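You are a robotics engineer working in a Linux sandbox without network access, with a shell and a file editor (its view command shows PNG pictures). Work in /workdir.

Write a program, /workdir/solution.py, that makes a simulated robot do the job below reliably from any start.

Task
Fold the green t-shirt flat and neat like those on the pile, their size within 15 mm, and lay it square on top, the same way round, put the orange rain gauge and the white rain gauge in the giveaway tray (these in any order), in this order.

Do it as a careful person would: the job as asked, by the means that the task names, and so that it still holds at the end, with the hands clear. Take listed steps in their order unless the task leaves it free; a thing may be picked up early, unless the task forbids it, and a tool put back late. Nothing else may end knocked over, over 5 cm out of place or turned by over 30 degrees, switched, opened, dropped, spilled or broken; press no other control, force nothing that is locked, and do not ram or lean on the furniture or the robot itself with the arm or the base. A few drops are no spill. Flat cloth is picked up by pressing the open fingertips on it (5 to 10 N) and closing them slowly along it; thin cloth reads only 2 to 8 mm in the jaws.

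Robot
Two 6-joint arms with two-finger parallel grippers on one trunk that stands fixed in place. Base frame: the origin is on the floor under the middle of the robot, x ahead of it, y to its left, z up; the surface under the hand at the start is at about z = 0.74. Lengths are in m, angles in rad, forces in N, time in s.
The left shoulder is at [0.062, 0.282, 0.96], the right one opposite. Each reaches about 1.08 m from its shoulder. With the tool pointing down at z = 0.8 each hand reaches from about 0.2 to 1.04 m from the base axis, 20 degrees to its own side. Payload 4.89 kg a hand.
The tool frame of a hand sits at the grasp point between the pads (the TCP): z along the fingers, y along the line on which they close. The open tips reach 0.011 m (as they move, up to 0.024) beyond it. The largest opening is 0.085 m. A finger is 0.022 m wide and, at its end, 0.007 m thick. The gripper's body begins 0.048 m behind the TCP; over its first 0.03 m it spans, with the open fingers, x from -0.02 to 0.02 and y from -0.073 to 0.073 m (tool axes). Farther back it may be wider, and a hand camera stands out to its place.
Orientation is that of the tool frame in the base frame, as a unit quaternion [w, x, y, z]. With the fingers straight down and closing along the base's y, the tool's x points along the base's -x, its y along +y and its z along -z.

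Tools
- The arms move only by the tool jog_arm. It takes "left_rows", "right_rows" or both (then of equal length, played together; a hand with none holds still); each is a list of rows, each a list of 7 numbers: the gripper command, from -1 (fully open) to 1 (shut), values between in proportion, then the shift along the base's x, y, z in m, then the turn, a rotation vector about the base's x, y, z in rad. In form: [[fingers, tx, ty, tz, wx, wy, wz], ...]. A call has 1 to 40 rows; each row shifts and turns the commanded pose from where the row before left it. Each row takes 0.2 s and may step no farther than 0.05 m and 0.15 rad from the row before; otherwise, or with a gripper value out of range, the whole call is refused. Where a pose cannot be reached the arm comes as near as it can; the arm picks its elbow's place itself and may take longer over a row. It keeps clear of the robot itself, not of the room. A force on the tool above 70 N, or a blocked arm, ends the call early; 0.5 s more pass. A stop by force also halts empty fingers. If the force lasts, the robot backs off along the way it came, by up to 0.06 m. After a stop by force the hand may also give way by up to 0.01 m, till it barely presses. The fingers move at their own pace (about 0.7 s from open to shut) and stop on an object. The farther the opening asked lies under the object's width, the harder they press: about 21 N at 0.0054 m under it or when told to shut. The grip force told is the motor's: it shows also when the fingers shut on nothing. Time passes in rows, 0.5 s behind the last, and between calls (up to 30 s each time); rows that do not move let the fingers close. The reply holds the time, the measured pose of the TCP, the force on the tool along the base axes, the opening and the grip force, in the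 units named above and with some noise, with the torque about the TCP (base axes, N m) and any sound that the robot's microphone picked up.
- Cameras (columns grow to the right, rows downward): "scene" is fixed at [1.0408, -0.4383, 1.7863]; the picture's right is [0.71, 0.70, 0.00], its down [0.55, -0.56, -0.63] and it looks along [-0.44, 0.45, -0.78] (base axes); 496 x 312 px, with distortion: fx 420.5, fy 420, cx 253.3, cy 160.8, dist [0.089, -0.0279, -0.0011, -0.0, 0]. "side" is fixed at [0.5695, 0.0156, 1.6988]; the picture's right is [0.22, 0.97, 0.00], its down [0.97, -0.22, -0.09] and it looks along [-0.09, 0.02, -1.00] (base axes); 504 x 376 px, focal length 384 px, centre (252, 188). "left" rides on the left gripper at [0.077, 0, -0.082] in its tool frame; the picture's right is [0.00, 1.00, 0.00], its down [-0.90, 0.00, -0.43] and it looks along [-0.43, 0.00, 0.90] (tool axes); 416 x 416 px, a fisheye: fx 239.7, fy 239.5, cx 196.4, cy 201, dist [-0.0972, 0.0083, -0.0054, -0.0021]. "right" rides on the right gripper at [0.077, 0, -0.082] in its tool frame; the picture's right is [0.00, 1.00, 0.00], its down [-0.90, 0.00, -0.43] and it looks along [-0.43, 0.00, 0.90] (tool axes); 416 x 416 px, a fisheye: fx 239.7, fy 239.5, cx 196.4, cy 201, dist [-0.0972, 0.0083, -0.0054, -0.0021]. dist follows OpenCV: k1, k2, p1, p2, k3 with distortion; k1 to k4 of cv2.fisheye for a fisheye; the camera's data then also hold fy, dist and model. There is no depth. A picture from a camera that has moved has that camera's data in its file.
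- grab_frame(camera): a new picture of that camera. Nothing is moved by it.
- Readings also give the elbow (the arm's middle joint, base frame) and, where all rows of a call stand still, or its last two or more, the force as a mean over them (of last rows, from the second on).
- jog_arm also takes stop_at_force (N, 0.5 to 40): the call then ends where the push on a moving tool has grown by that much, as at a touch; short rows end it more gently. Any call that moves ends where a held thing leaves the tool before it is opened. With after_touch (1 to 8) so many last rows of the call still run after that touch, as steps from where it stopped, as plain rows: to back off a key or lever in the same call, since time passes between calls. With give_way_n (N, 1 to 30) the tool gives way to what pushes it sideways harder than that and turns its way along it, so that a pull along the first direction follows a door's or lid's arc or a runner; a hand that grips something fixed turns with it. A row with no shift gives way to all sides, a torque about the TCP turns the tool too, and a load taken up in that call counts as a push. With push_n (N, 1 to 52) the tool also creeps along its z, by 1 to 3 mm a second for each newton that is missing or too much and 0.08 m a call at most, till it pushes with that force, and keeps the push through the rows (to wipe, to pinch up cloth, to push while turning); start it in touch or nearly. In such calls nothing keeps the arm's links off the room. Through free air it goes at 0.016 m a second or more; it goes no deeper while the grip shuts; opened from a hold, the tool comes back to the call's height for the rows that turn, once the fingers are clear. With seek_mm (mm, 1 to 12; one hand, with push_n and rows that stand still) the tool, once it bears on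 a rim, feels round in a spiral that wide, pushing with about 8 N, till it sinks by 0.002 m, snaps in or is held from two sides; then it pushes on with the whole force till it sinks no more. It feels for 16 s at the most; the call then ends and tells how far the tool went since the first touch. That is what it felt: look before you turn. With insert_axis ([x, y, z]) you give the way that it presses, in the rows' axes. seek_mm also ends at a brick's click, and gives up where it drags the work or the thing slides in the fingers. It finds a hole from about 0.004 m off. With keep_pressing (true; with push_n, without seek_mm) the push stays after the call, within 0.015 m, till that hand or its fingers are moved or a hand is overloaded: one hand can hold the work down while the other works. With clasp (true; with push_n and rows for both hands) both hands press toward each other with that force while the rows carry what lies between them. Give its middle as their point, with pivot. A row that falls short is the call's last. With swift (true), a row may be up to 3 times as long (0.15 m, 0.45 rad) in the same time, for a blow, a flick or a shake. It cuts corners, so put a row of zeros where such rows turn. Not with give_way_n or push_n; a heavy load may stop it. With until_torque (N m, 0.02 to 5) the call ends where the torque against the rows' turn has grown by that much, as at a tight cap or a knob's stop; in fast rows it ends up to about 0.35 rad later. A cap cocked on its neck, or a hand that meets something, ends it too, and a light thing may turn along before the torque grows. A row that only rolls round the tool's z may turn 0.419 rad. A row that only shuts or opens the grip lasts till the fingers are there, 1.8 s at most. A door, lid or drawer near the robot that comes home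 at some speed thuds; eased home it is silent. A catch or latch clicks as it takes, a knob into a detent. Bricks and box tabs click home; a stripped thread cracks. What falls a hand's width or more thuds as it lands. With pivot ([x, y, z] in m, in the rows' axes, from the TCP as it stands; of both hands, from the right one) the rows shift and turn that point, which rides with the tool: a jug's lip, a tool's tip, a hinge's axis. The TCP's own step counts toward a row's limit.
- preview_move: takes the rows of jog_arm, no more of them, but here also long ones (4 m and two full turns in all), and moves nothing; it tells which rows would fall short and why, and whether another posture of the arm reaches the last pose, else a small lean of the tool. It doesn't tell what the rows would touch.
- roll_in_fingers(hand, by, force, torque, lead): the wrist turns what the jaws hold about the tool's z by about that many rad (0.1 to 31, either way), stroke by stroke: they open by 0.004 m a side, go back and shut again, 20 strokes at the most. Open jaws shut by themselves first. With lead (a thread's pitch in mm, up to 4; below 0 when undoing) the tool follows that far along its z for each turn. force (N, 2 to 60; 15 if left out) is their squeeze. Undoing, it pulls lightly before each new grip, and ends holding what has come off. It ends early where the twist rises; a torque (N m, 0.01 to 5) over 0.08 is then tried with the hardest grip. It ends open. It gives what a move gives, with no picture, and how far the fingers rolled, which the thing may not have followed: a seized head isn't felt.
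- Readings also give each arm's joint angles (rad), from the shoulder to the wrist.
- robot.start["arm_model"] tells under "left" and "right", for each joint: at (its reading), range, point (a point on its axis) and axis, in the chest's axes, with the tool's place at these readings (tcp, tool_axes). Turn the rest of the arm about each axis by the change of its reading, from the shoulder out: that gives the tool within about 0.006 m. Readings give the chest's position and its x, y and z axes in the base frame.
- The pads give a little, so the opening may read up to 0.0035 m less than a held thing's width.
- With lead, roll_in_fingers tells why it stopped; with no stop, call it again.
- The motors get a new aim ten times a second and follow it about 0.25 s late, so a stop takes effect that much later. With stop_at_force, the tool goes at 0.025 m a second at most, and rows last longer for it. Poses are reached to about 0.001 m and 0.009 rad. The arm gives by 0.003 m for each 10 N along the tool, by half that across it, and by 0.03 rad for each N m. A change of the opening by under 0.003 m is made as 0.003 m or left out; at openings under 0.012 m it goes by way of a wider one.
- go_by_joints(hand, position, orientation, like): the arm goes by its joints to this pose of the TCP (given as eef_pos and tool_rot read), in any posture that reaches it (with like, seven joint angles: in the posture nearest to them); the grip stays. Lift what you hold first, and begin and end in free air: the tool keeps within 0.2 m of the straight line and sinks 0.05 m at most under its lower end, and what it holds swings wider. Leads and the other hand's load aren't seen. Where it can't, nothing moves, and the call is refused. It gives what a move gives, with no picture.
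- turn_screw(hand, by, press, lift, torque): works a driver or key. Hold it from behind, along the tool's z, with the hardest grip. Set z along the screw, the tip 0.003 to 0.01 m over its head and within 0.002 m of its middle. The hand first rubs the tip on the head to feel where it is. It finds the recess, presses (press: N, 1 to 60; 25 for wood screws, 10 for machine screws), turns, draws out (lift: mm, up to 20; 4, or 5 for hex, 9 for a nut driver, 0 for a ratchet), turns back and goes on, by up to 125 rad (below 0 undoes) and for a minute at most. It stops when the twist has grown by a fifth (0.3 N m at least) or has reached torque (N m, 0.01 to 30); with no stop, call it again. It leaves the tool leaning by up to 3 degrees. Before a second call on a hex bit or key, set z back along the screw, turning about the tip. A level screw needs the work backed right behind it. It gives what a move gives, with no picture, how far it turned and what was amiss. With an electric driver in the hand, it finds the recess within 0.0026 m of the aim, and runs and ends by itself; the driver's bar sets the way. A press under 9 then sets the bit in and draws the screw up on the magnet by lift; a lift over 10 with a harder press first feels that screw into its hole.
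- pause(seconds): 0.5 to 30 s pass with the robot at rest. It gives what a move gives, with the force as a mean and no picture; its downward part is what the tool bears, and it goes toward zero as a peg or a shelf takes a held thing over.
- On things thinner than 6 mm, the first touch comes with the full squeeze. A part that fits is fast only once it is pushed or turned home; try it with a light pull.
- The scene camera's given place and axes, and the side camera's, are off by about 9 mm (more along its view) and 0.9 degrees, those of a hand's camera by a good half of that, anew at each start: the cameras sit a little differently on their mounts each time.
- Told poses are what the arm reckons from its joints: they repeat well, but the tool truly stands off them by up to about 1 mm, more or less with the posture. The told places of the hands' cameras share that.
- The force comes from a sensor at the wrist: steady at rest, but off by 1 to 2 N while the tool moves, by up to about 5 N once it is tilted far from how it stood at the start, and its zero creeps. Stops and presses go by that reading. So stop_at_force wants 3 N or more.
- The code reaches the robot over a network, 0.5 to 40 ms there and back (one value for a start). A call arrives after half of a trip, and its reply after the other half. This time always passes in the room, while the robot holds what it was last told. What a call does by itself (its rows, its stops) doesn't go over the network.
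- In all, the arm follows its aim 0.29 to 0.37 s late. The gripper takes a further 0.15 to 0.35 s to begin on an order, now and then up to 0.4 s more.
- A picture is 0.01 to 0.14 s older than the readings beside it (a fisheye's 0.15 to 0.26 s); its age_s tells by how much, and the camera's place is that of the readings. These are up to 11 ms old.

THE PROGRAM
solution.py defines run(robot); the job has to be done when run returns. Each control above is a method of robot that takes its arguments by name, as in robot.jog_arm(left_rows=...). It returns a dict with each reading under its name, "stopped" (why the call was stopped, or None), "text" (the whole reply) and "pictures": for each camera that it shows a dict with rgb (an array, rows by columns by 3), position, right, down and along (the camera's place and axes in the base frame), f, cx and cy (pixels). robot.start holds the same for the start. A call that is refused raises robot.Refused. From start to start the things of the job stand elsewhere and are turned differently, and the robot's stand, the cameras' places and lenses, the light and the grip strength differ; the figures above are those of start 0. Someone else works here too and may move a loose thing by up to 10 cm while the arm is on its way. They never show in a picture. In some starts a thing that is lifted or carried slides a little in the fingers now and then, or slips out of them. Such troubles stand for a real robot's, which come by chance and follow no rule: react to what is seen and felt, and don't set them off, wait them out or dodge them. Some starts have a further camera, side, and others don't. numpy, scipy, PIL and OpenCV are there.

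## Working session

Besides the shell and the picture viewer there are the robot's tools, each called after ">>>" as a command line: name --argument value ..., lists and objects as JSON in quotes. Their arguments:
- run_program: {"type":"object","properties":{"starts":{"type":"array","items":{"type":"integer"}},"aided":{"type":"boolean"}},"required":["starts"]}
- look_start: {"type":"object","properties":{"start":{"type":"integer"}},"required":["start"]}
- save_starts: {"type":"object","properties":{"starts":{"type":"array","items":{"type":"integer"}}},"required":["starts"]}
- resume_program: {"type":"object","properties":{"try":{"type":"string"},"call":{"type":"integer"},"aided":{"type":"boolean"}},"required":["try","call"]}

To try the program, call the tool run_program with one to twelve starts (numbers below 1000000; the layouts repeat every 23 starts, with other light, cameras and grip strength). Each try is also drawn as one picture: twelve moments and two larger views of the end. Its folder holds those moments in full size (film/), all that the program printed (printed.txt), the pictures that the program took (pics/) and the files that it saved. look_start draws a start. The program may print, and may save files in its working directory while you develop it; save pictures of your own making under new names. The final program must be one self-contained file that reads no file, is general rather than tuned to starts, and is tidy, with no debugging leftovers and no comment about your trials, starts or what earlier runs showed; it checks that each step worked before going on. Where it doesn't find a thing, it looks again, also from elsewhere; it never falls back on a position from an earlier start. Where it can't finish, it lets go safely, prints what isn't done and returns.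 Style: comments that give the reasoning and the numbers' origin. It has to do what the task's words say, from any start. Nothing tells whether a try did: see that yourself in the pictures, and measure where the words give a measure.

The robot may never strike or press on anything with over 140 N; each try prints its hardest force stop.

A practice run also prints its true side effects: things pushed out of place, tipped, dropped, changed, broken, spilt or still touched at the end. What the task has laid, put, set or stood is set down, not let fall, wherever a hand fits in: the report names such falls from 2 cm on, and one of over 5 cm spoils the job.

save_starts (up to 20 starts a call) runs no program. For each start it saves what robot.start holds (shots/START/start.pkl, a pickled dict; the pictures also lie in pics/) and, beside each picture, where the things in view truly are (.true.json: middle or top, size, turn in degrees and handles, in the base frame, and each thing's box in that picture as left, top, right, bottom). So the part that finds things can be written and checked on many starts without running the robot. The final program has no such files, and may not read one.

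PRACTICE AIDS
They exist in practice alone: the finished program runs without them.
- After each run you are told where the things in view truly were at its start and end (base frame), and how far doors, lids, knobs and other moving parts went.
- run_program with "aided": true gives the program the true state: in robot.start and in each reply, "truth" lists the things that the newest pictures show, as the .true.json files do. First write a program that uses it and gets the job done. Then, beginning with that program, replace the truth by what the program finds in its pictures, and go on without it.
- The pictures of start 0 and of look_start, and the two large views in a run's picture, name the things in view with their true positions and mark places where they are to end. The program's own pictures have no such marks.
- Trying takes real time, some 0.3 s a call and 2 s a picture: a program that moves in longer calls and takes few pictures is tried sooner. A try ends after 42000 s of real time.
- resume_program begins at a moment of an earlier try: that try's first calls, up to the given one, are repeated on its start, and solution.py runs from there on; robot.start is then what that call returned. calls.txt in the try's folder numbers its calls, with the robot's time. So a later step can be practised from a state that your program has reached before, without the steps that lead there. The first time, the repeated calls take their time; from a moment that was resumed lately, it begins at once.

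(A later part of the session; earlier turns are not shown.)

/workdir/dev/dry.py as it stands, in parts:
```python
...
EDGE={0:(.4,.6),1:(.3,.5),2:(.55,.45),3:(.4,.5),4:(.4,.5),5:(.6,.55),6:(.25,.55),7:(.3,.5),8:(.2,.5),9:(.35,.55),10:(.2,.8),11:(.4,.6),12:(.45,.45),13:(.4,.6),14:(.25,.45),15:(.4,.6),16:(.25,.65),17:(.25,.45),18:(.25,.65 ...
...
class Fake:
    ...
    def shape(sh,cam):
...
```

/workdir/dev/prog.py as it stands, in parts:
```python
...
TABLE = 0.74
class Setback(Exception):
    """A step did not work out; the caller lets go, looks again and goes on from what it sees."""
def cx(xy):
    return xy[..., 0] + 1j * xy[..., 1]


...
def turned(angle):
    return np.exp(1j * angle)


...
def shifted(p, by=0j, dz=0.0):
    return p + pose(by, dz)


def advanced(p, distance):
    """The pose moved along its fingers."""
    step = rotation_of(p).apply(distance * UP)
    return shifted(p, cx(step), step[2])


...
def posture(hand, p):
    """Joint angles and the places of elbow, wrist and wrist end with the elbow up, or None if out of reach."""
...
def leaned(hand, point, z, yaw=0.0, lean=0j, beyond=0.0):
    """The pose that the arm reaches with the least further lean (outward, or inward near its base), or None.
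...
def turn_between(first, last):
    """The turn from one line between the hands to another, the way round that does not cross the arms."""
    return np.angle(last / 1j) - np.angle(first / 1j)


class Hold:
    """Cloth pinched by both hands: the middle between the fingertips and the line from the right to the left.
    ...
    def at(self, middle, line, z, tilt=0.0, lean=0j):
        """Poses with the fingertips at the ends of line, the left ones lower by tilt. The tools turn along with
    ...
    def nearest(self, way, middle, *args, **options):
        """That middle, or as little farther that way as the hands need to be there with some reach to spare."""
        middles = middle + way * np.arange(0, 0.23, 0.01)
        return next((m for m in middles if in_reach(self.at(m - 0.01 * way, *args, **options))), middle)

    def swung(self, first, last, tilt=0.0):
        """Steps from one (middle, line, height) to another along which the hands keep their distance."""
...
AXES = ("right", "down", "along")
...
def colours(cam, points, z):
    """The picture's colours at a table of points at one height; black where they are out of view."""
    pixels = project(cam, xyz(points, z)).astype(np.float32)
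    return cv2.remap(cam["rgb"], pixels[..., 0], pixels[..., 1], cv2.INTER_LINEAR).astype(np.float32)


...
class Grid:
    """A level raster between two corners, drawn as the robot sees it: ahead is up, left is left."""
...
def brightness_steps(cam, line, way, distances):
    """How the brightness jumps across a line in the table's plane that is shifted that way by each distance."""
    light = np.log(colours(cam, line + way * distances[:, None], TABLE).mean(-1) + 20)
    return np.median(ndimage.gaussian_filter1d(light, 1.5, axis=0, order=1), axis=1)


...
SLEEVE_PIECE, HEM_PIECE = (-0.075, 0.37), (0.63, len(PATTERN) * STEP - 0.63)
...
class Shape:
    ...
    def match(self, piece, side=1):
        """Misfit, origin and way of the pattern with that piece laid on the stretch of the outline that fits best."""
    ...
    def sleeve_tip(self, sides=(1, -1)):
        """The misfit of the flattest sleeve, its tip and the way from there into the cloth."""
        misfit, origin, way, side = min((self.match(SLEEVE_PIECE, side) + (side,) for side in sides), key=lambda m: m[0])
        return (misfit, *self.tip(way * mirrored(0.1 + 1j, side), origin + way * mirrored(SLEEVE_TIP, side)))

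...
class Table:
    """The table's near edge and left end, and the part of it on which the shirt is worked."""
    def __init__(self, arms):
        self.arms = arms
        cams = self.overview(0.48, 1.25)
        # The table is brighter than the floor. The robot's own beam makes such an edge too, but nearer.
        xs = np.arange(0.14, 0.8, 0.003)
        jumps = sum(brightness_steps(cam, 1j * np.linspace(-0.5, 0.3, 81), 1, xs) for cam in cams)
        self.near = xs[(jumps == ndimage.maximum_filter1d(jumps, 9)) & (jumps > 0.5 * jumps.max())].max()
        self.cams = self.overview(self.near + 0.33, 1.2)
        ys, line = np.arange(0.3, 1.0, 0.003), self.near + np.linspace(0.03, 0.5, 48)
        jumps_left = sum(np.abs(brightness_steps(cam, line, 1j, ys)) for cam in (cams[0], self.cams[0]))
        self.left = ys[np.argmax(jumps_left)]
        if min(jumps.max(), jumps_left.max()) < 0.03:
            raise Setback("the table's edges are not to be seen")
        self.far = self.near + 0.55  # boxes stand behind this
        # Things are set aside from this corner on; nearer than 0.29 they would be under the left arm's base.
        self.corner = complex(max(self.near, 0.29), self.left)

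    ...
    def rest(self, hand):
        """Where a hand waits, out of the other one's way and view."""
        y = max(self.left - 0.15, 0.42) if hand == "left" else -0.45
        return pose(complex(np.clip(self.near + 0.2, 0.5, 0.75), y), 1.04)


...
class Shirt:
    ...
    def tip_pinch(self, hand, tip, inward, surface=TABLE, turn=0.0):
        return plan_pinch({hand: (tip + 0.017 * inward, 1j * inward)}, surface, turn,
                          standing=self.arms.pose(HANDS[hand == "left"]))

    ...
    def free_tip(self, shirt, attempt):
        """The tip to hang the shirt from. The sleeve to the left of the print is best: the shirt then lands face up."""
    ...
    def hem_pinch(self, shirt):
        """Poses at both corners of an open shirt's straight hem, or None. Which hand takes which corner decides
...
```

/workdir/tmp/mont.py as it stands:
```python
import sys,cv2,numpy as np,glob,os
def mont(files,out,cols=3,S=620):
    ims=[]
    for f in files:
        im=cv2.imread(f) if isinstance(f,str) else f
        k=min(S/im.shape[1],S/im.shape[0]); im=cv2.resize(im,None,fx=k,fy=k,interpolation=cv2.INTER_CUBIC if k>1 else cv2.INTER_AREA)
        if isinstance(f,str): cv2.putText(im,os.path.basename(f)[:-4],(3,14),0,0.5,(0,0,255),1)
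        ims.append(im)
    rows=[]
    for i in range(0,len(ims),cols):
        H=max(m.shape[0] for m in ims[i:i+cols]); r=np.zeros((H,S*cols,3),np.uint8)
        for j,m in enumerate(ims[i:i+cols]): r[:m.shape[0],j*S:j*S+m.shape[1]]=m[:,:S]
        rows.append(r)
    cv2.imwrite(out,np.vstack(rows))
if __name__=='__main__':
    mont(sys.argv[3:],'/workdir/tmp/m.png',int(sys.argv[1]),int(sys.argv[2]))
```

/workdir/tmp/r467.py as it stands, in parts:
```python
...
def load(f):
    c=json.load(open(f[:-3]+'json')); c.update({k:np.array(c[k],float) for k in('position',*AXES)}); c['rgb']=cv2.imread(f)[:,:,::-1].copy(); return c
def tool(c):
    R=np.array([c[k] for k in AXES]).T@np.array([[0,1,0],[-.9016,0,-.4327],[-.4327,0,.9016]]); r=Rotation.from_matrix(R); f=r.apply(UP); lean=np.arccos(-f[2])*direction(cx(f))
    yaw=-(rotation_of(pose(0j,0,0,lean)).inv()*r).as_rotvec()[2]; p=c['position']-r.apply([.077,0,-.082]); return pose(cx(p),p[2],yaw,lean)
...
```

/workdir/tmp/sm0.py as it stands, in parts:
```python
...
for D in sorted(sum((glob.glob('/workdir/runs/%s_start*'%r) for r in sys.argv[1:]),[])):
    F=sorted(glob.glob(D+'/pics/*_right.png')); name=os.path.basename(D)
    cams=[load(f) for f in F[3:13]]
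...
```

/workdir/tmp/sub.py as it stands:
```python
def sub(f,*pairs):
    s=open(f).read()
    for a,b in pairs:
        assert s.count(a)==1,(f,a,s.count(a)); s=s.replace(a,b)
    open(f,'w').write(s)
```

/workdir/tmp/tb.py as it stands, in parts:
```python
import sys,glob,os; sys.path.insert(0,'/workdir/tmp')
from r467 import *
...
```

```bash
cd /workdir && cp -r src old/src058 && cat tmp/sub.py && cat tmp/r467.py | head -40 && cat > tmp/e1.py <<'EOF'
import sys; sys.path.insert(0,'/workdir/tmp')
from sub import sub
sub('/workdir/src/b_pictures.py',
('''    """How the brightness jumps across a line in the table's plane that is shifted that way by each distance."""
    light = np.log(colours(cam, line + way * distances[:, None], TABLE).mean(-1) + 20)
    return np.median(ndimage.gaussian_filter1d(light, 1.5, axis=0, order=1), axis=1)
''','''    """How the brightness jumps across each point of a line in the table's plane, shifted that way by each distance."""
    light = np.log(colours(cam, line + way * distances[:, None], TABLE).mean(-1) + 20)
    return ndimage.gaussian_filter1d(light, 1.5, axis=0, order=1)


def near_edge(cam, y):
    """The x of the table's near edge, or 0. The table is brighter than the floor along all of a line 0.6 long,
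    which is longer than anything on it. The robot's own beam makes such an edge too, but nearer."""
    xs = np.arange(0.14, 0.8, 0.003)
    steps = brightness_steps(cam, 1j * np.linspace(y - 0.3, y + 0.3, 61), 1, xs)
    jumps = ndimage.uniform_filter1d(np.quantile(ndimage.maximum_filter1d(steps, 3, axis=0), 0.15, axis=1), 3)
    return xs[(jumps == ndimage.maximum_filter1d(jumps, 9)) & (jumps > 0.035)].max(initial=0)
'''))
sub('/workdir/src/d_things.py',
('''        cams = self.overview(0.48, 1.25)
        # The table is brighter than the floor. The robot's own beam makes such an edge too, but nearer.
        xs = np.arange(0.14, 0.8, 0.003)
        jumps = sum(brightness_steps(cam, 1j * np.linspace(-0.5, 0.3, 81), 1, xs) for cam in cams)
        self.near = xs[(jumps == ndimage.maximum_filter1d(jumps, 9)) & (jumps > 0.5 * jumps.max())].max()
        self.cams = self.overview(self.near + 0.33, 1.2)
        ys, line = np.arange(0.3, 1.0, 0.003), self.near + np.linspace(0.03, 0.5, 48)
        jumps_left = sum(np.abs(brightness_steps(cam, line, 1j, ys)) for cam in (cams[0], self.cams[0]))
        self.left = ys[np.argmax(jumps_left)]
        if min(jumps.max(), jumps_left.max()) < 0.03:
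            raise Setback("the table's edges are not to be seen")
''','''        for x in (0.48, 0.56, 0.42):
            cams = self.overview(x, 1.25)
            edges = [near_edge(cam, y) for cam, y in zip(cams, (0.1, -0.35))]
            if min(edges) > 0 and np.ptp(edges) < 0.04:
                break
        # Where the cameras still disagree, the nearer edge is the beam's.
        self.near = np.mean([edge for edge in edges if edge > max(edges) - 0.04])
        if not self.near:
            raise Setback("the table's near edge is not to be seen")
        self.cams = self.overview(self.near + 0.33, 1.2)
        ys, line = np.arange(0.3, 1.0, 0.003), self.near + np.linspace(0.03, 0.5, 48)
        jumps = sum(np.abs(np.median(brightness_steps(cam, line, 1j, ys), axis=1)) for cam in (cams[0], self.cams[0]))
        self.left = ys[np.argmax(jumps)]
        if jumps.max() < 0.03:
            raise Setback("the table's left end is not to be seen")
'''))
EOF
python tmp/e1.py && python tmp/cat.py && cat > tmp/tb2.py <<'EOF'
import sys,glob,os; sys.path.insert(0,'/workdir/tmp')
from r467 import *
from dry import EDGE
import prog
R=[];seen=set()
for D in sorted(glob.glob('/workdir/runs/0*_start*')):
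    S=int(D.split('start')[-1].split('_')[0]); f=[D+'/pics/'+n for n in('002_left.png','003_right.png','005_left.png')]
    if S in seen or not all(map(os.path.exists,f)): continue
    cams=list(map(load,f))
    if abs(tool(cams[0])[2]-1.25)>0.01: continue
    seen.add(S); near,left=EDGE[S%23]
    class T(prog.Table):
        n=0
        def overview(s,x,z):
            s.n+=1
            return cams[:2] if z==1.25 else [cams[2],None]
    t=T(None)
    xs = np.arange(0.14, 0.8, 0.003)
    jumps = sum(np.median(prog.brightness_steps(cam, 1j * np.linspace(-0.5, 0.3, 81), 1, xs),1) for cam in cams[:2])
    old = xs[(jumps == ndimage.maximum_filter1d(jumps, 9)) & (jumps > 0.5 * jumps.max())].max()
    R.append([S,t.n,t.near-near,old-near,t.left-left,np.ptp([prog.near_edge(c,y) for c,y in zip(cams,(0.1,-0.35))])])
R=np.array(R); np.set_printoptions(precision=4,suppress=True); print(len(R),R.min(0),R.max(0),np.median(R,0),sep='\n'); print(R[R[:,0]==2315])
EOF
python tmp/tb2.py
```

```text
def sub(f,*pairs):
    s=open(f).read()
    for a,b in pairs:
        assert s.count(a)==1,(f,a,s.count(a)); s=s.replace(a,b)
    open(f,'w').write(s)
import sys,json,cv2,numpy as np
sys.path.insert(0,'/workdir/dev')
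from prog import *
np.set_printoptions(precision=3,suppress=True)
def load(f):
    c=json.load(open(f[:-3]+'json')); c.update({k:np.array(c[k],float) for k in('position',*AXES)}); c['rgb']=cv2.imread(f)[:,:,::-1].copy(); return c
def tool(c):
    R=np.array([c[k] for k in AXES]).T@np.array([[0,1,0],[-.9016,0,-.4327],[-.4327,0,.9016]]); r=Rotation.from_matrix(R); f=r.apply(UP); lean=np.arccos(-f[2])*direction(cx(f))
    yaw=-(rotation_of(pose(0j,0,0,lean)).inv()*r).as_rotvec()[2]; p=c['position']-r.apply([.077,0,-.082]); return pose(cx(p),p[2],yaw,lean)
if __name__=='__main__':
  for n in (168,215,267):
    cam=load('/workdir/runs/055_start467/pics/%d_right.png'%n); g=Grid(0.22-0.25j,0.95+0.35j,0.0015); v=colours(cam,g.points,TABLE+.004); s=Shape(g,v,blobs(cloth_mask(v),1)[0])
    sh=Shirt.__new__(Shirt); m=s.lettering(); fold,out,bow=s.edge(m[0],-m[1],0.11); half=(fold,-out,0.245); P=sh.side_pinch(half); print(half,P)
    now={'left':pose(0.5+0.42j,1.04),'right':tool(cam)}; goals={h:shifted(p,dz=0.08) for h,p in P.items()}; print(now)
    for plan in [[goals]]+[[{h:goals[h]},goals] for h in goals]:
        path=[now]+[{**now,**st} for st in plan]; print(list(plan[0]),'%.3f fine %.3f'%(least_gap(path),least_gap(path,60)))
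    for h in HANDS: print(h,[int(reachable(h,now[h]+k*(goals[h]-now[h]),0.1)) for k in np.linspace(0,1,21)])
82
[40.     2.    -0.009 -0.009 -0.017  0.   ]
[4602.       2.       0.013    0.018    0.016    0.021]
[357.       2.       0.0013   0.001   -0.001    0.006 ]
[]
```

```bash
cd /workdir && ls runs/059_start2315/pics; python - <<'EOF'
import sys; sys.path.insert(0,'/workdir/tmp')
from r467 import *
from dry import EDGE
D='/workdir/runs/059_start2315/pics/'
print(EDGE[2315%23],near_edge(load(D+'002_left.png'),0.1),near_edge(load(D+'003_right.png'),-0.35))
EOF
cat tmp/hist2.py; cat runs/059_start2302/printed.txt; ls runs/059_start2302/pics | grep png | tr '\n' ' '
```

```text
000_left.json
000_left.png
000_right.json
000_right.png
000_scene.json
000_scene.png
000_side.json
000_side.png
002_left.json
002_left.png
003_right.json
003_right.png
(0.4, 0.6) 0.39500000000000024 0.41000000000000025
import sys,glob,os; sys.path.insert(0,'/workdir/tmp')
from r467 import *
from mont import mont
from dry import EDGE
V=[]
for a in sys.argv[1:]:
    run,lo,hi=a.split(':'); x0=EDGE[int(run.split('start')[1])%23][0]
    for f in sorted(glob.glob('/workdir/runs/%s/pics/*t.png'%run)):
        n=int(os.path.basename(f)[:3])
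        if not int(lo)<=n<=int(hi): continue
        c=load(f); g=Grid(x0-0.1-0.6j,x0+0.65+0.35j,0.003); v=np.clip(colours(c,g.points,TABLE),0,255).astype('u1')[:,:,::-1].copy(); cv2.putText(v,run[9:]+' '+os.path.basename(f)[:5],(3,240),0,0.6,(0,0,255),2); V.append(v)
mont(V,'/workdir/tmp/m2.png',8,235)
Once more: no free sleeve shows beside the hem
Once more: a pose is out of reach
Once more: the shirt hung short, so it was not held by a corner
Once more: no free sleeve shows beside the hem
The folded shirt measures 0.253 by 0.219 m.
The shirt is on the pile and both gauges are in the tray.
000_left.png 000_right.png 000_scene.png 000_side.png 002_left.png 003_right.png 005_left.png 006_right.png 009_right.png 011_right.png 013_right.png 016_right.png 018_right.png 020_right.png 022_right.png 025_right.png 027_right.png 029_right.png 032_right.png 034_right.png 038_left.png 040_left.png 042_left.png 045_left.png 047_left.png 049_left.png 051_left.png 054_left.png 056_left.png 058_left.png 061_left.png 063_left.png 065_left.png 067_left.png 070_left.png 072_left.png 082_left.png 085_left.png 087_left.png 089_left.png 100_left.png 102_left.png 112_left.png 115_right.png 119_left.png 128_right.png 135_left.png 143_right.png 150_left.png 158_right.png 165_left.png 173_right.png 184_right.png 186_right.png 193_right.png 204_right.png 207_left.png 216_right.png 220_left.png 228_right.png 233_left.png 241_right.png 247_left.png 254_right.png 260_left.png 268_right.png 278_right.png 280_right.png 291_right.png 294_left.png 302_right.png 308_left.png 315_right.png 321_left.png 328_right.png 336_right.png 342_right.png 344_right.png 347_right.png 349_right.png 354_right.png 359_right.png 364_right.png 366_right.png 403_right.png 405_right.png 411_right.png 416_right.png 421_right.png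 424_left.png 426_left.png 428_left.png 436_left.png 439_left.png 441_left.png 443_left.png 451_left.png 453_left.png 455_left.png 464_left.png 
```

```bash
cd /workdir && python tmp/hist2.py 059_start2302:115:344 && sed -n 190,206p runs/059_start2302/calls.txt | cut -c1-260
```

```text
190 360.7 s jog_arm
191 360.8 s grab_frame
192 362.9 s jog_arm
193 364.3 s jog_arm
194 368.8 s jog_arm
195 375.4 s jog_arm
196 375.4 s grab_frame
197 379.5 s jog_arm
198 382.5 s jog_arm
199 385.9 s jog_arm
200 387.6 s jog_arm
201 388.6 s jog_arm
202 390.5 s jog_arm
203 390.5 s grab_frame
204 392.2 s jog_arm
205 394.6 s jog_arm
206 398.8 s jog_arm
```

View /workdir/tmp/m2.png

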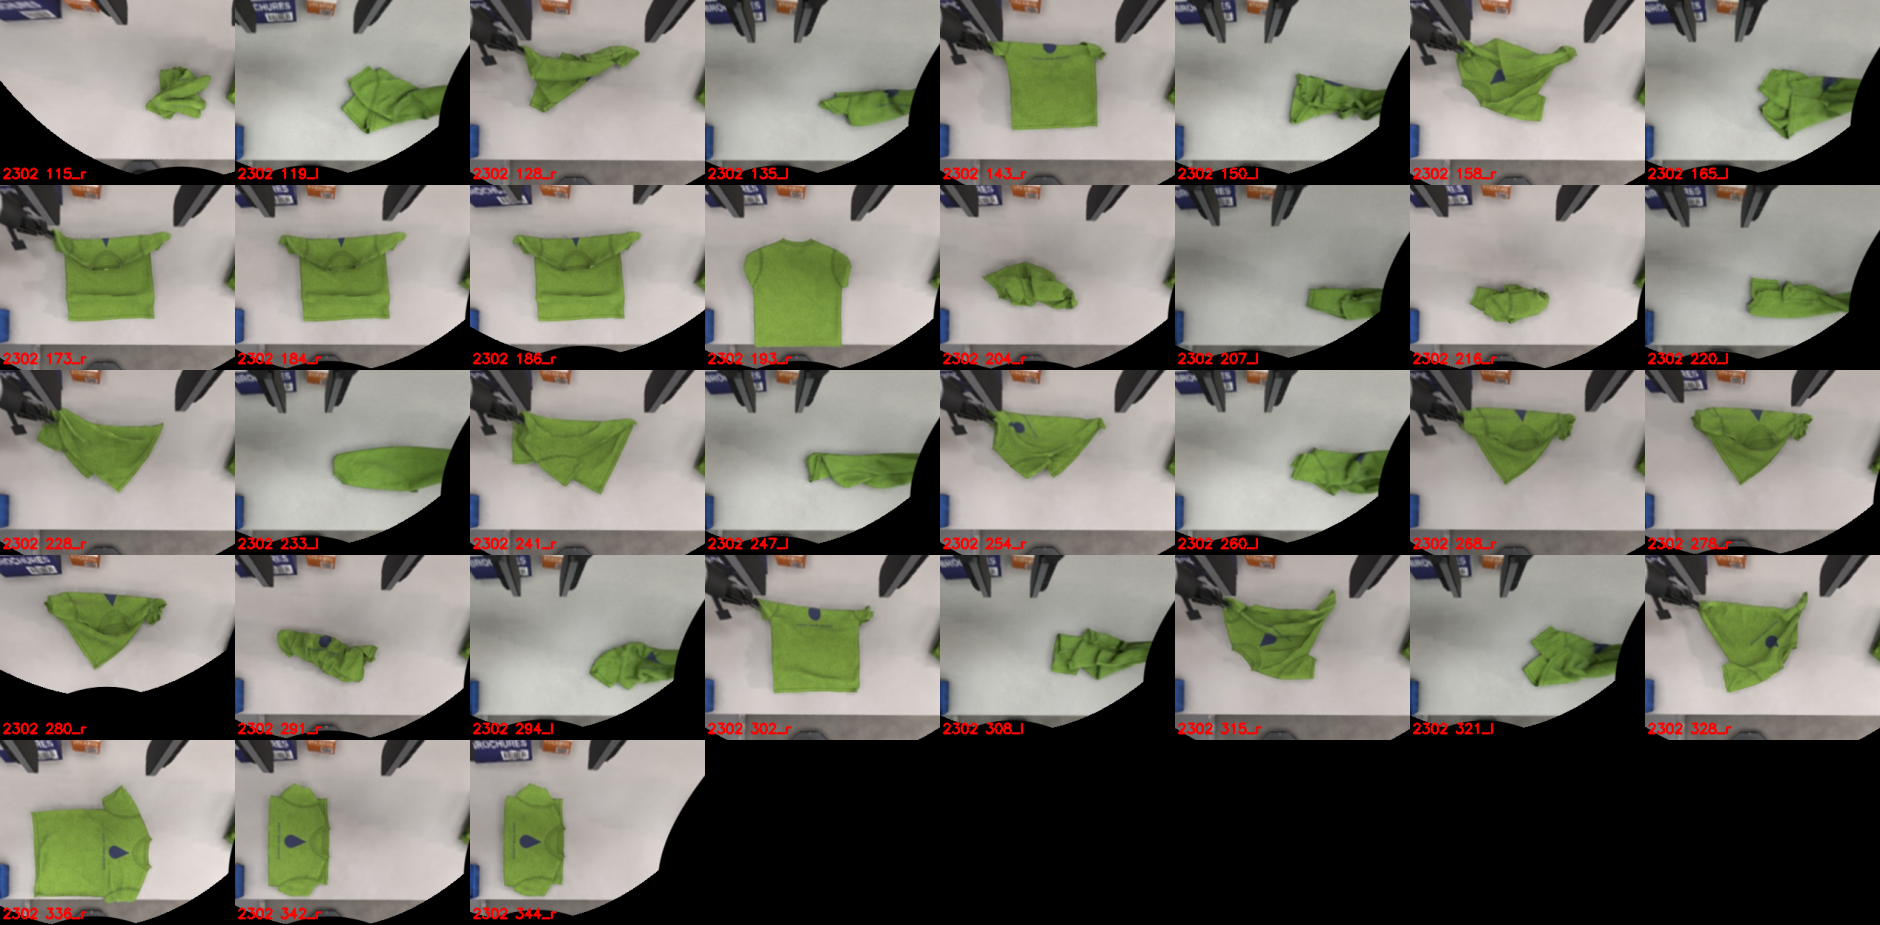

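```bash
cd /workdir && cat tmp/dr.sh; cat tmp/dry.py; grep -n grab runs/059_start2302/calls.txt | sed -n 38,52p
```

```text
cd /workdir; n=0
for o in "$@"; do n=$((n+1)); OMP_NUM_THREADS=1 python dev/dry.py $o > tmp/o$n.txt 2>&1 & [ $((n%2)) = 0 ] && wait; done; wait; n=0
for o in "$@"; do n=$((n+1)); echo "== $o"; grep -vE "limit -0.01|calright" tmp/o$n.txt | awk '/^ /{if(h)print h; h=""; print; next} /SETBACK|FAIL|Error/{print; h=""; next} {h=substr($0,1,22)}' | cut -c1-260; done
87:87 91.7 s grab_frame
95:95 105.9 s grab_frame
97:97 108.2 s grab_frame
100:100 118.3 s grab_frame
107:107 138.3 s grab_frame
112:112 155.2 s grab_frame
119:119 172.7 s grab_frame
124:124 189.9 s grab_frame
131:131 211.1 s grab_frame
136:136 227.2 s grab_frame
143:143 243.9 s grab_frame
153:153 261.0 s grab_frame
155:155 262.5 s grab_frame
161:161 279.6 s grab_frame
170:170 301.6 s grab_framecat: tmp/dry.py: No such file or directory
```

```bash
cd /workdir && cat dev/dry.py; sed -n 161,170p runs/059_start2302/calls.txt
```

```text
"""Dry run: a stand-in robot that only follows rows, and stubbed perception. Catches typos, unreachable poses and near misses."""
import sys,os,pickle,traceback,time,io
sys.path.insert(0,'/workdir/dev')
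import numpy as np, cv2
from scipy.spatial.transform import Rotation as R
import prog as P
from prog import *
EDGE={0:(.4,.6),1:(.3,.5),2:(.55,.45),3:(.4,.5),4:(.4,.5),5:(.6,.55),6:(.25,.55),7:(.3,.5),8:(.2,.5),9:(.35,.55),10:(.2,.8),11:(.4,.6),12:(.45,.45),13:(.4,.6),14:(.25,.45),15:(.4,.6),16:(.25,.65),17:(.25,.45),18:(.25,.65),19:(.65,.45),20:(.6,.8),21:(.35,.55),22:(.55,.45)}
LAY=pickle.load(open('/workdir/dev/layouts.pkl','rb'))
def thing(T,name):
    t=[t for t in T if t['name']==name and 'centre' in t]
    return max(t,key=lambda t:t['centre'][2]) if t else None
HEAP=pickle.load(open('/workdir/dev/heap.pkl','rb'))
def where():
    return '>'.join('%s:%d'%(f.name,f.lineno) for f in traceback.extract_stack() if 'prog.py' in f.filename and f.name not in('run','attempt','fold','play','move','until','<lambda>','fold_onto_pile'))
class Fake:
    class Refused(Exception): pass
    def __init__(s,S,opt):
        s.start=pickle.load(open(f'/workdir/shots/{S}/start.pkl','rb')); s.s=dict(s.start); T=LAY[S%23]; s.near,s.left=EDGE[S%23]; s.opt=opt
        c=lambda n:complex(*thing(T,n)['centre'][:2])
        s.g={k:c(k+' rain gauge') for k in GAUGES}; s.tray=[c('giveaway tray'),turned(np.radians(thing(T,'giveaway tray')['yaw']))]; s.tray0=list(s.tray)
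        s.pile=[c('folded green t-shirt'),turned(np.radians(thing(T,'folded green t-shirt')['yaw']+90))]; s.pile0=list(s.pile); s.heap=c('green t-shirt'); s.hw=direction(complex(*thing(T,'green t-shirt')['neck'][:2])-s.heap)
        s.held=None; s.notes={}; s.calls=0; s.pics=0; s.stage='heap'; s.arms=None
    def note(s,k,v):
        if k not in s.notes or v<s.notes[k][0]: s.notes[k]=(round(float(v),3),where())
    def jog_arm(s,**k):
        s.s=dict(s.s); s.calls+=1; H=[h for h in HANDS if h+'_rows' in k]; n=len(k[H[0]+'_rows']); m=3 if k.get('swift') else 1
        assert 1<=n<=40
        for i in range(n):
            old={h:Arms.pose(type('o',(),{'state':s.s}),h) for h in HANDS}
            for h in H:
                row=k[h+'_rows'][i]; p=np.array(s.s[h+'_eef_pos']); w,x,y,z=s.s[h+'_tool_rot']; r=R.from_quat([x,y,z,w])
                assert np.linalg.norm(row[1:4])<=0.05*m and np.linalg.norm(row[4:])<=0.15*m,(row,where())
                p=p+row[1:4]; r=R.from_rotvec(row[4:])*r; x,y,z,w=r.as_quat(); s.s[h+'_eef_pos']=p.tolist(); s.s[h+'_tool_rot']=[w,x,y,z]
                q=Arms.pose(type('o',(),{'state':s.s}),h); f=posture(h,q)
                if f is None: s.note('unreach',-1)
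                else:
                    j=f[0]; o=s.s[h+'_joint angles']; s.s[h+'_joint angles']=[j[0],j[1],0,*j[2:]]
                    lim=min((j-JOINT_LOW).min(),(JOINT_HIGH-j).min())
                    if lim<0: s.note('limit',lim)
                    B=limbs(h,q); g=gap(B[HAND_BALLS],np.vstack([B[UPPER_ARM_BALLS],BEAM]))
                    if g<0.015: s.note('self',g)
                    if abs(j[5]-o[6])>2: s.note('rollover',-1)
                wd=(1-row[0])/2*0.085
                if h=='left':
                    if wd>0.02: s.held=None
                    elif s.held is None and q[2]<0.84:
                        for c in GAUGES:
                            if abs(s.g[c]-cx(q))<0.01: s.held=c
                        if q[2]>0.774 and q[2]<0.782 and inside(cx(q),*s.tray,TRAY_SIZE+0.01+0.01j): s.held='tray'
                    if s.held in GAUGES: s.g[s.held]=cx(q); wd=0.04
                    if s.held=='tray': t=turned(q[3]-old[h][3]); s.tray=[cx(q)+(s.tray[0]-cx(old[h]))*t,s.tray[1]*t]
                if h=='right' and k.get('push_n'): t=turned(q[3]-old[h][3]); s.pile=[cx(q)+(s.pile[0]-cx(old[h]))*t,s.pile[1]*t]
                s.s[h+'_grip_width']=max(0.005,wd)
            now={h:Arms.pose(type('o',(),{'state':s.s}),h) for h in HANDS}
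            if all(posture(h,now[h]) for h in HANDS):
                L={h:limbs(h,now[h]) for h in HANDS}; g=gap(L['left'],L['right'])
                if g<0.025: s.note('gap',g)
                for h in H:
                    B=L[h]; w=where()
                    for c in GAUGES:
                        own=h=='left' and ('carry_gauge' in w or 'let_go' in w) and abs(s.g[c]-cx(now[h]))<0.02
                        g=gap(B,np.array([[*xyz(s.g[c],z),0.021] for z in(0.77,0.815)]))
                        if not own and g<0.012: s.note('gauge',g)
                    top=B[:,2]-B[:,3]
                    if not('slide_tray' in w or 'let_go' in w or 'carry_gauge' in w):
                        near=inside(cx(B),*s.tray,TRAY_SIZE+0.04+0.04j)
                        if near.any() and top[near].min()<0.785: s.note('tray',top[near].min()-0.78)
                    if not any(x in w for x in('push_to','lay_on_pile','pat_down')):
                        near=inside(cx(B),*s.pile,PILE_SIZE+0.04+0.04j)
                        if near.any() and top[near].min()<0.81: s.note('pile',top[near].min()-0.802)
                    if top[3:].min()<0.75: s.note('table',top[3:].min()-0.74)
                    box=(B[:,0]+B[:,3]>s.near+0.56)&(B[:,1]+B[:,3]>s.left-0.56)
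                    if box.any() and top[box].min()<0.89: s.note('box',top[box].min())
                    if (B[:,1]+B[:,3]).max()>s.left+0.2: s.note('wall',s.left+0.25-(B[:,1]+B[:,3]).max())
                if s.held in GAUGES:
                    o=[v for c,v in s.g.items() if c!=s.held][0]
                    if abs(o-s.g[s.held])<0.056: s.note('gg',abs(o-s.g[s.held])-0.048)
                    if now['left'][2]<GAUGE_GRIP+0.04 and inside(s.g[s.held],*s.tray,TRAY_SIZE+0.05+0.05j) and not inside(s.g[s.held],*s.tray,TRAY_SIZE-0.06-0.06j): s.note('g-tray',-1)
                if s.held=='tray':
                    for c in GAUGES:
                        if inside(s.g[c],*s.tray,TRAY_SIZE+0.052+0.052j): s.note('tray-g',-1)
                    if s.stage=='heap' and inside(s.heap+0.13*turned(np.arange(20)),*s.tray,TRAY_SIZE).any(): s.note('tray-heap',-1)
        s.s['clock']+=0.2*n+0.5; s.s['stopped']=None
        return s.s
    def grab_frame(s,camera):
        s.pics+=1; return {'pictures':{camera:dict(position=np.zeros(3),right=np.eye(3)[0],down=np.eye(3)[1],along=np.eye(3)[2])}}
ORIG={k:getattr(Shirt,k) for k in dir(Shirt) if not k.startswith('__')}; CAL=Arms.calibrate; NP=P.next_push; REL=Setback.__init__
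def go(S,**opt):
    f=Fake(S,opt); log=[]
    def tinit(t,arms):
        t.arms=arms; f.arms=arms; t.overview(0.48,1.25); t.near,t.left=f.near+opt.get('dn',0),f.left+opt.get('dl',0); t.cams=t.overview(t.near+0.33,1.2); t.far=t.near+0.55; t.corner=complex(max(t.near,0.29),t.left)
    Table.__init__=tinit
    P.tray_load=lambda cam,m,w:{c:g+0.024*turned(np.arange(20)) for c,g in f.g.items() if inside(g,m,w,TRAY_SIZE)}
    P.find_gauge=lambda cam,c,places:f.g[c] if np.abs(places-f.g[c]).min()<0.01 else None
    P.find_tray=lambda cam,grid:tuple(f.tray)
    def search(p,cam): p.middle,p.way=f.pile; f.P=p
    Pile.search=search; Pile.hides=None
    def fd(cam,near,z):
        p=f.P
        if 'push_to' in where(): f.pile=[p.middle,p.way]
        return f.pile[0]+f.pile[1]*p.mark[0],f.pile[1]*p.mark[1]
    P.find_drop=fd
    def cal(a,hand,point,z,find):
        n=f.pics; CAL(a,hand,point,z,lambda c,p:None); n=f.pics-n
        if n<7: f.note('cal'+hand,n)
        return point if n>=5 else None
    Arms.calibrate=cal
    def tips(): return [cx(advanced(f.arms.pose(h),TIPS)) for h in HANDS]
    clip=lambda t,lo,hi:PATTERN.real.clip(-t,0)+1j*PATTERN.imag.clip(lo,hi)
    def release(sh,*a,**k):
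        w=where(); l,r=tips()
        if 'shake_out' in w and not a and 'put_down' not in w:
            way=turned(np.angle(r-l)-np.angle(mirrored(SLEEVE_TIP-HEM_CORNER,-1)))*turned(opt.get('skew',0)); f.stage='flat'; f.at=(l+r)/2-way*np.conj(SLEEVE_TIP+HEM_CORNER)/2+0.012j*way,way
            if opt.pop('hem',0): f.stage='hem'
        if 'lay_by_hem' in w: way=direction(f.last-(l+r)/2); f.stage='flat'; f.at=(l+r)/2+0.46*way,way
        if 'fold_half' in w: way=direction(l-r)/1j; f.stage='half'; f.at=(l+r)/2+0.235*way,way
        if 'put_down' in w: f.stage='heap'; f.heap=(l if a[0]==['left'] else r)+0.15j
        if 'lay_on_pile' in w and 'put_down' not in w: f.stage='done'
        ORIG['release'](sh,*a,**k)
    Shirt.release=release
    def dd(sh,hold,start,*a,**k): f.last=start; ORIG['drag_down'](sh,hold,start,*a,**k)
    Shirt.drag_down=dd
    def shape(sh,cam):
        L=None; fr=sys._getframe(1)
        if fr.f_code.co_name=='lay_by_diagonal':
            if 'start' not in fr.f_locals: Z=sh.spot+np.array([0,-0.3j+0.08,-0.3j-0.1])+opt.get('tail',0)
            else: Z=sh.spot-0.085-0.14j+clip(1,-1,0.15)*np.exp(-2.7j)
        elif f.stage in('heap','done'): Z=f.heap+HEAP*f.hw
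        elif f.stage in('flat','hem'): o,w=f.at; Z=o+w*PATTERN; L=(o+w*LETTERING,w) if f.stage=='flat' else None
        else: o,w=f.at; Z=o+w*clip(0.24,-1,1); L=o+w*LETTERING,w
        g=sh.grid; im=np.full((*g.points.shape,3),128,'u1'); cv2.fillPoly(im,[np.moveaxis(g.index(Z),0,-1)[:,::-1].astype('i4')],(100,160,40))
        s=Shape(g,im.astype('f4'),im[...,0]==100); s.shows_print=not(fr.f_code.co_name=='lay_by_diagonal' and 'start' in fr.f_locals and opt.pop('again',0)); s.lettering=lambda:L
        if opt.get('v'): print(f.stage,np.round(getattr(f,'at',0),2),np.round(s.middle,2),np.round(tips(),2),file=sys.stderr)
        return s
    Shirt.shape=shape
    def flaw(sh):
        sh.pile.picture(); sh.pile.mark=(-0.023+0j,1,0.82); log.append('pile %.2f %.2f %.2f -> %.2f %.2f %.2f'%(*vec(f.pile0[0]),np.angle(f.pile0[1]),*vec(f.pile[0]),np.angle(f.pile[1])))
        return 'test' if opt.pop('flaw',0) else None
    Shirt.flaw=flaw
    def np_(a,b):
        r=NP(a,b)
        if r and sys._getframe(1).f_code.co_name=='push_to': f.pushes.append('%s%.2f/%.1f'%('W' if r[1] else 'n',abs(r[2][0]-a[0]),max(abs(cx(q['right'][4:])) for q in r[0][1:-1])))
        return r
    P.next_push=np_; f.pushes=[]
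    def sb(e,*a): log.append('SETBACK %s @%s'%(a[0],where())); REL(e,*a)
    Setback.__init__=sb
    out=io.StringIO(); so=sys.stdout; sys.stdout=out; t=time.time()
    try: run(f)
    except Exception: log.append(traceback.format_exc()[-700:])
    sys.stdout=so
    ok=all(inside(f.g[c],*f.tray,TRAY_SIZE-0.06-0.06j) for c in GAUGES) and abs(f.tray[0]-f.tray0[0])<0.02 and abs(f.pile[0]-f.pile0[0])<0.02 and f.stage=='done'
    print(S,f.near,'OK' if ok else 'FAIL','t=%d calls=%d pics=%d cpu=%d'%(f.s['clock'],f.calls,f.pics,time.time()-t),'end %.3f %.2f'%(abs(f.pile[0]-f.pile0[0]),np.angle(f.pile[1]/f.pile0[1])),' '.join(f.pushes),*log[:4],sep=' | ')
    for k,v in f.notes.items(): print('      ',k,*v)
    return f
if __name__=='__main__':
    opt=dict((a.split('=')[0],eval(a.split('=')[1])) for a in sys.argv[1:] if '=' in a)
    for S in [int(x) for x in sys.argv[1:] if '=' not in x] or range(23): go(S,**opt)
161 279.6 s grab_frame
162 285.8 s jog_arm
163 288.3 s jog_arm
164 289.5 s jog_arm
165 290.6 s jog_arm
166 292.8 s jog_arm
167 298.0 s jog_arm
168 299.8 s jog_arm
169 301.6 s jog_arm
170 301.6 s grab_frame
```

```bash
cd /workdir && cat > tmp/r2302.py <<'EOF'
import sys; sys.path.insert(0,'/workdir/tmp')
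from r467 import *
from dry import EDGE
def mk(D,n):
    S=int(D.split('start')[1].split('_')[0]); near,left=EDGE[S%23]
    cam=load('/workdir/runs/%s/pics/%03d_right.png'%(D,n))
    sh=Shirt.__new__(Shirt); sh.table=Table.__new__(Table); sh.table.near,sh.table.left=near,left
    sh.spot=complex(min(near+0.25,0.84),min(0,left-0.48)); sh.grid=Grid(complex(near-0.08,sh.spot.imag-0.45),complex(near+0.68,sh.spot.imag+0.48),0.0015)
    sh.pile=type('P',(),{'hides':lambda s,c,p:np.zeros(p.shape,bool)})()
    sh.arms=type('A',(),{'pose':lambda s,h:sh.table.rest(h) if h=='left' else tool(cam)})()
    return sh,sh.shape(cam),cam
if __name__=='__main__':
    sh,s,cam=mk('059_start2302',193); print(sh.table.near,sh.spot)
    t=sh.free_tip(s,0); print(t); P=sh.tip_pinch('right',*t); print(P, sh.tip_pinch('left',*t))
    if P:
        p=P['right']; print(posture('right',p)[0], leaned('right',cx(p),p[2]+0.08,p[3],cx(p[4:])), posture('right',shifted(p,dz=0.08))[0])
EOF
python tmp/r2302.py
```

```text
0.55 (0.8-0.02999999999999997j)
(np.complex128(0.9801232456774815+0.034499999999999975j), np.complex128(-0.9953281470747009-0.09654988112149927j))
{'right': array([0.953, 0.032, 0.763, 0.097, 0.498, 0.048])} {'left': array([0.956, 0.032, 0.763, 0.097, 0.338, 0.033])}
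[0.365 1.39  0.46  2.335 1.698 0.237] [0.953 0.032 0.843 0.097 0.498 0.048] [0.365 1.294 0.451 2.23  1.698 0.237]
```

```bash
cd /workdir && cat > tmp/r2302b.py <<'EOF'
from r2302 import *
sh,s,cam=mk('059_start2302',193)
P=sh.hem_pinch(s); print(P)
hold=Hold(P,corners=True); line=1j*min(abs(hold.line)+0.005,0.32); z=TABLE+0.5
middle=hold.nearest(-1,sh.spot+0.32,line,z,0); print(middle,hold.middle,hold.line,turn_between(hold.line,line))
raised=(hold.middle+0.2*(middle-hold.middle),hold.line*turned(0.1*turn_between(hold.line,line)),TABLE+0.1)
for st in [hold.at(*raised),*hold.swung(raised,(middle,line,z))]: print(st)
EOF
cd tmp && python r2302b.py
```

```text
{'left': array([ 0.584, -0.167,  0.762, -2.369, -0.466, -0.454]), 'right': array([ 0.564,  0.134,  0.762, -0.769,  0.467, -0.452])}
(1.12-0.02999999999999997j) (0.5739909566988359-0.025987181304675262j) (-0.0006537674997000309-0.3012372963013449j) -3.1394223829052015
{'left': None, 'right': None}
{'left': None, 'right': None}
{'left': array([ 0.649, -0.131,  0.93 , -3.154,  0.   , -0.12 ]), 'right': array([ 0.862,  0.071,  0.928, -1.554,  0.046,  0.38 ])}
{'left': array([ 0.663, -0.106,  0.963, -3.39 ,  0.   ,  0.   ]), 'right': array([ 0.916,  0.044,  0.961, -1.79 ,  0.234,  0.329])}
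{'left': None, 'right': None}
{'left': None, 'right': None}
{'left': None, 'right': None}
{'left': None, 'right': None}
{'left': None, 'right': None}
{'left': None, 'right': None}
{'left': None, 'right': None}
{'left': None, 'right': None}
{'left': None, 'right': None}
```

```bash
cd /workdir && cat > tmp/lays.py <<'EOF'
from r2302 import *
import glob,os,pickle
from mont import mont
R=[]
for D in sorted(glob.glob('/workdir/runs/05[3-9]_start*')+glob.glob('/workdir/runs/06*_start*')):
    for f in sorted(glob.glob(D+'/pics/*_right.png')):
        c=json.load(open(f[:-3]+'json')); c.update({k:np.array(c[k],float) for k in('position',*AXES)})
        try: t=tool(c)
        except Exception: continue
        tip=advanced(t,0.43)
        if abs(tip[2]-TABLE)>0.004 or int(os.path.basename(f)[:3])<60: continue
        n=int(os.path.basename(f)[:3])
        try: sh,s,cam=mk(os.path.basename(D),n)
        except Setback: continue
        m,tp,_=s.sleeve_tip(); acc=m<0.012 and s.shows_print and tp.imag>sh.spot.imag-0.05
        hm=s.match(HEM_PIECE)[0]
        v=np.clip(s.view,0,255).astype('u1')[::2,::2,::-1].copy()
        cv2.putText(v,'%s %d'%(os.path.basename(D).replace('start',''),n),(3,20),0,0.6,(0,0,255),2); cv2.putText(v,'a%.3f s%.1f h%.1f'%(s.area,m*1e3,hm*1e3),(3,240),0,0.7,(0,0,255),2)
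        R.append((os.path.basename(D),n,acc,s.area,m,hm,v))
pickle.dump(R,open('/workdir/tmp/lays.pkl','wb'))
print(len(R),sum(r[2] for r in R))
print('accepted areas',np.sort([r[3] for r in R if r[2]]))
print('hem',[(r[0],r[1],round(r[3],3),round(r[5],4)) for r in R if r[5]<0.0115])
mont([r[6] for r in sorted(R,key=lambda r:r[3]) if r[2]][:16]+[r[6] for r in sorted(R,key=lambda r:r[5])][:16],'/workdir/tmp/m2.png',8,235)
EOF
cd tmp && python lays.py 2>&1 | grep -v Warn
```

```text
92 61
accepted areas [0.051 0.066 0.082 0.087 0.088 0.09  0.092 0.093 0.093 0.093 0.094 0.094
 0.095 0.095 0.095 0.096 0.096 0.097 0.097 0.097 0.097 0.098 0.098 0.098
 0.098 0.098 0.098 0.099 0.099 0.099 0.099 0.099 0.099 0.099 0.1   0.1
 0.1   0.1   0.1   0.1   0.1   0.101 0.101 0.102 0.102 0.103 0.103 0.103
 0.103 0.103 0.103 0.104 0.104 0.106 0.106 0.106 0.107 0.107 0.11  0.11
 0.122]
hem [('054_start246', 276, 0.118, np.float64(0.0025)), ('055_start462', 219, 0.13, np.float64(0.0035)), ('055_start462', 246, 0.122, np.float64(0.0078)), ('055_start462', 279, 0.115, np.float64(0.0084)), ('055_start462', 305, 0.12, np.float64(0.0085)), ('059_start2302', 143, 0.122, np.float64(0.0022)), ('059_start2302', 173, 0.121, np.float64(0.0037)), ('059_start2302', 241, 0.104, np.float64(0.0099)), ('059_start2302', 268, 0.081, np.float64(0.0095)), ('059_start2302', 302, 0.122, np.float64(0.003))]
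```

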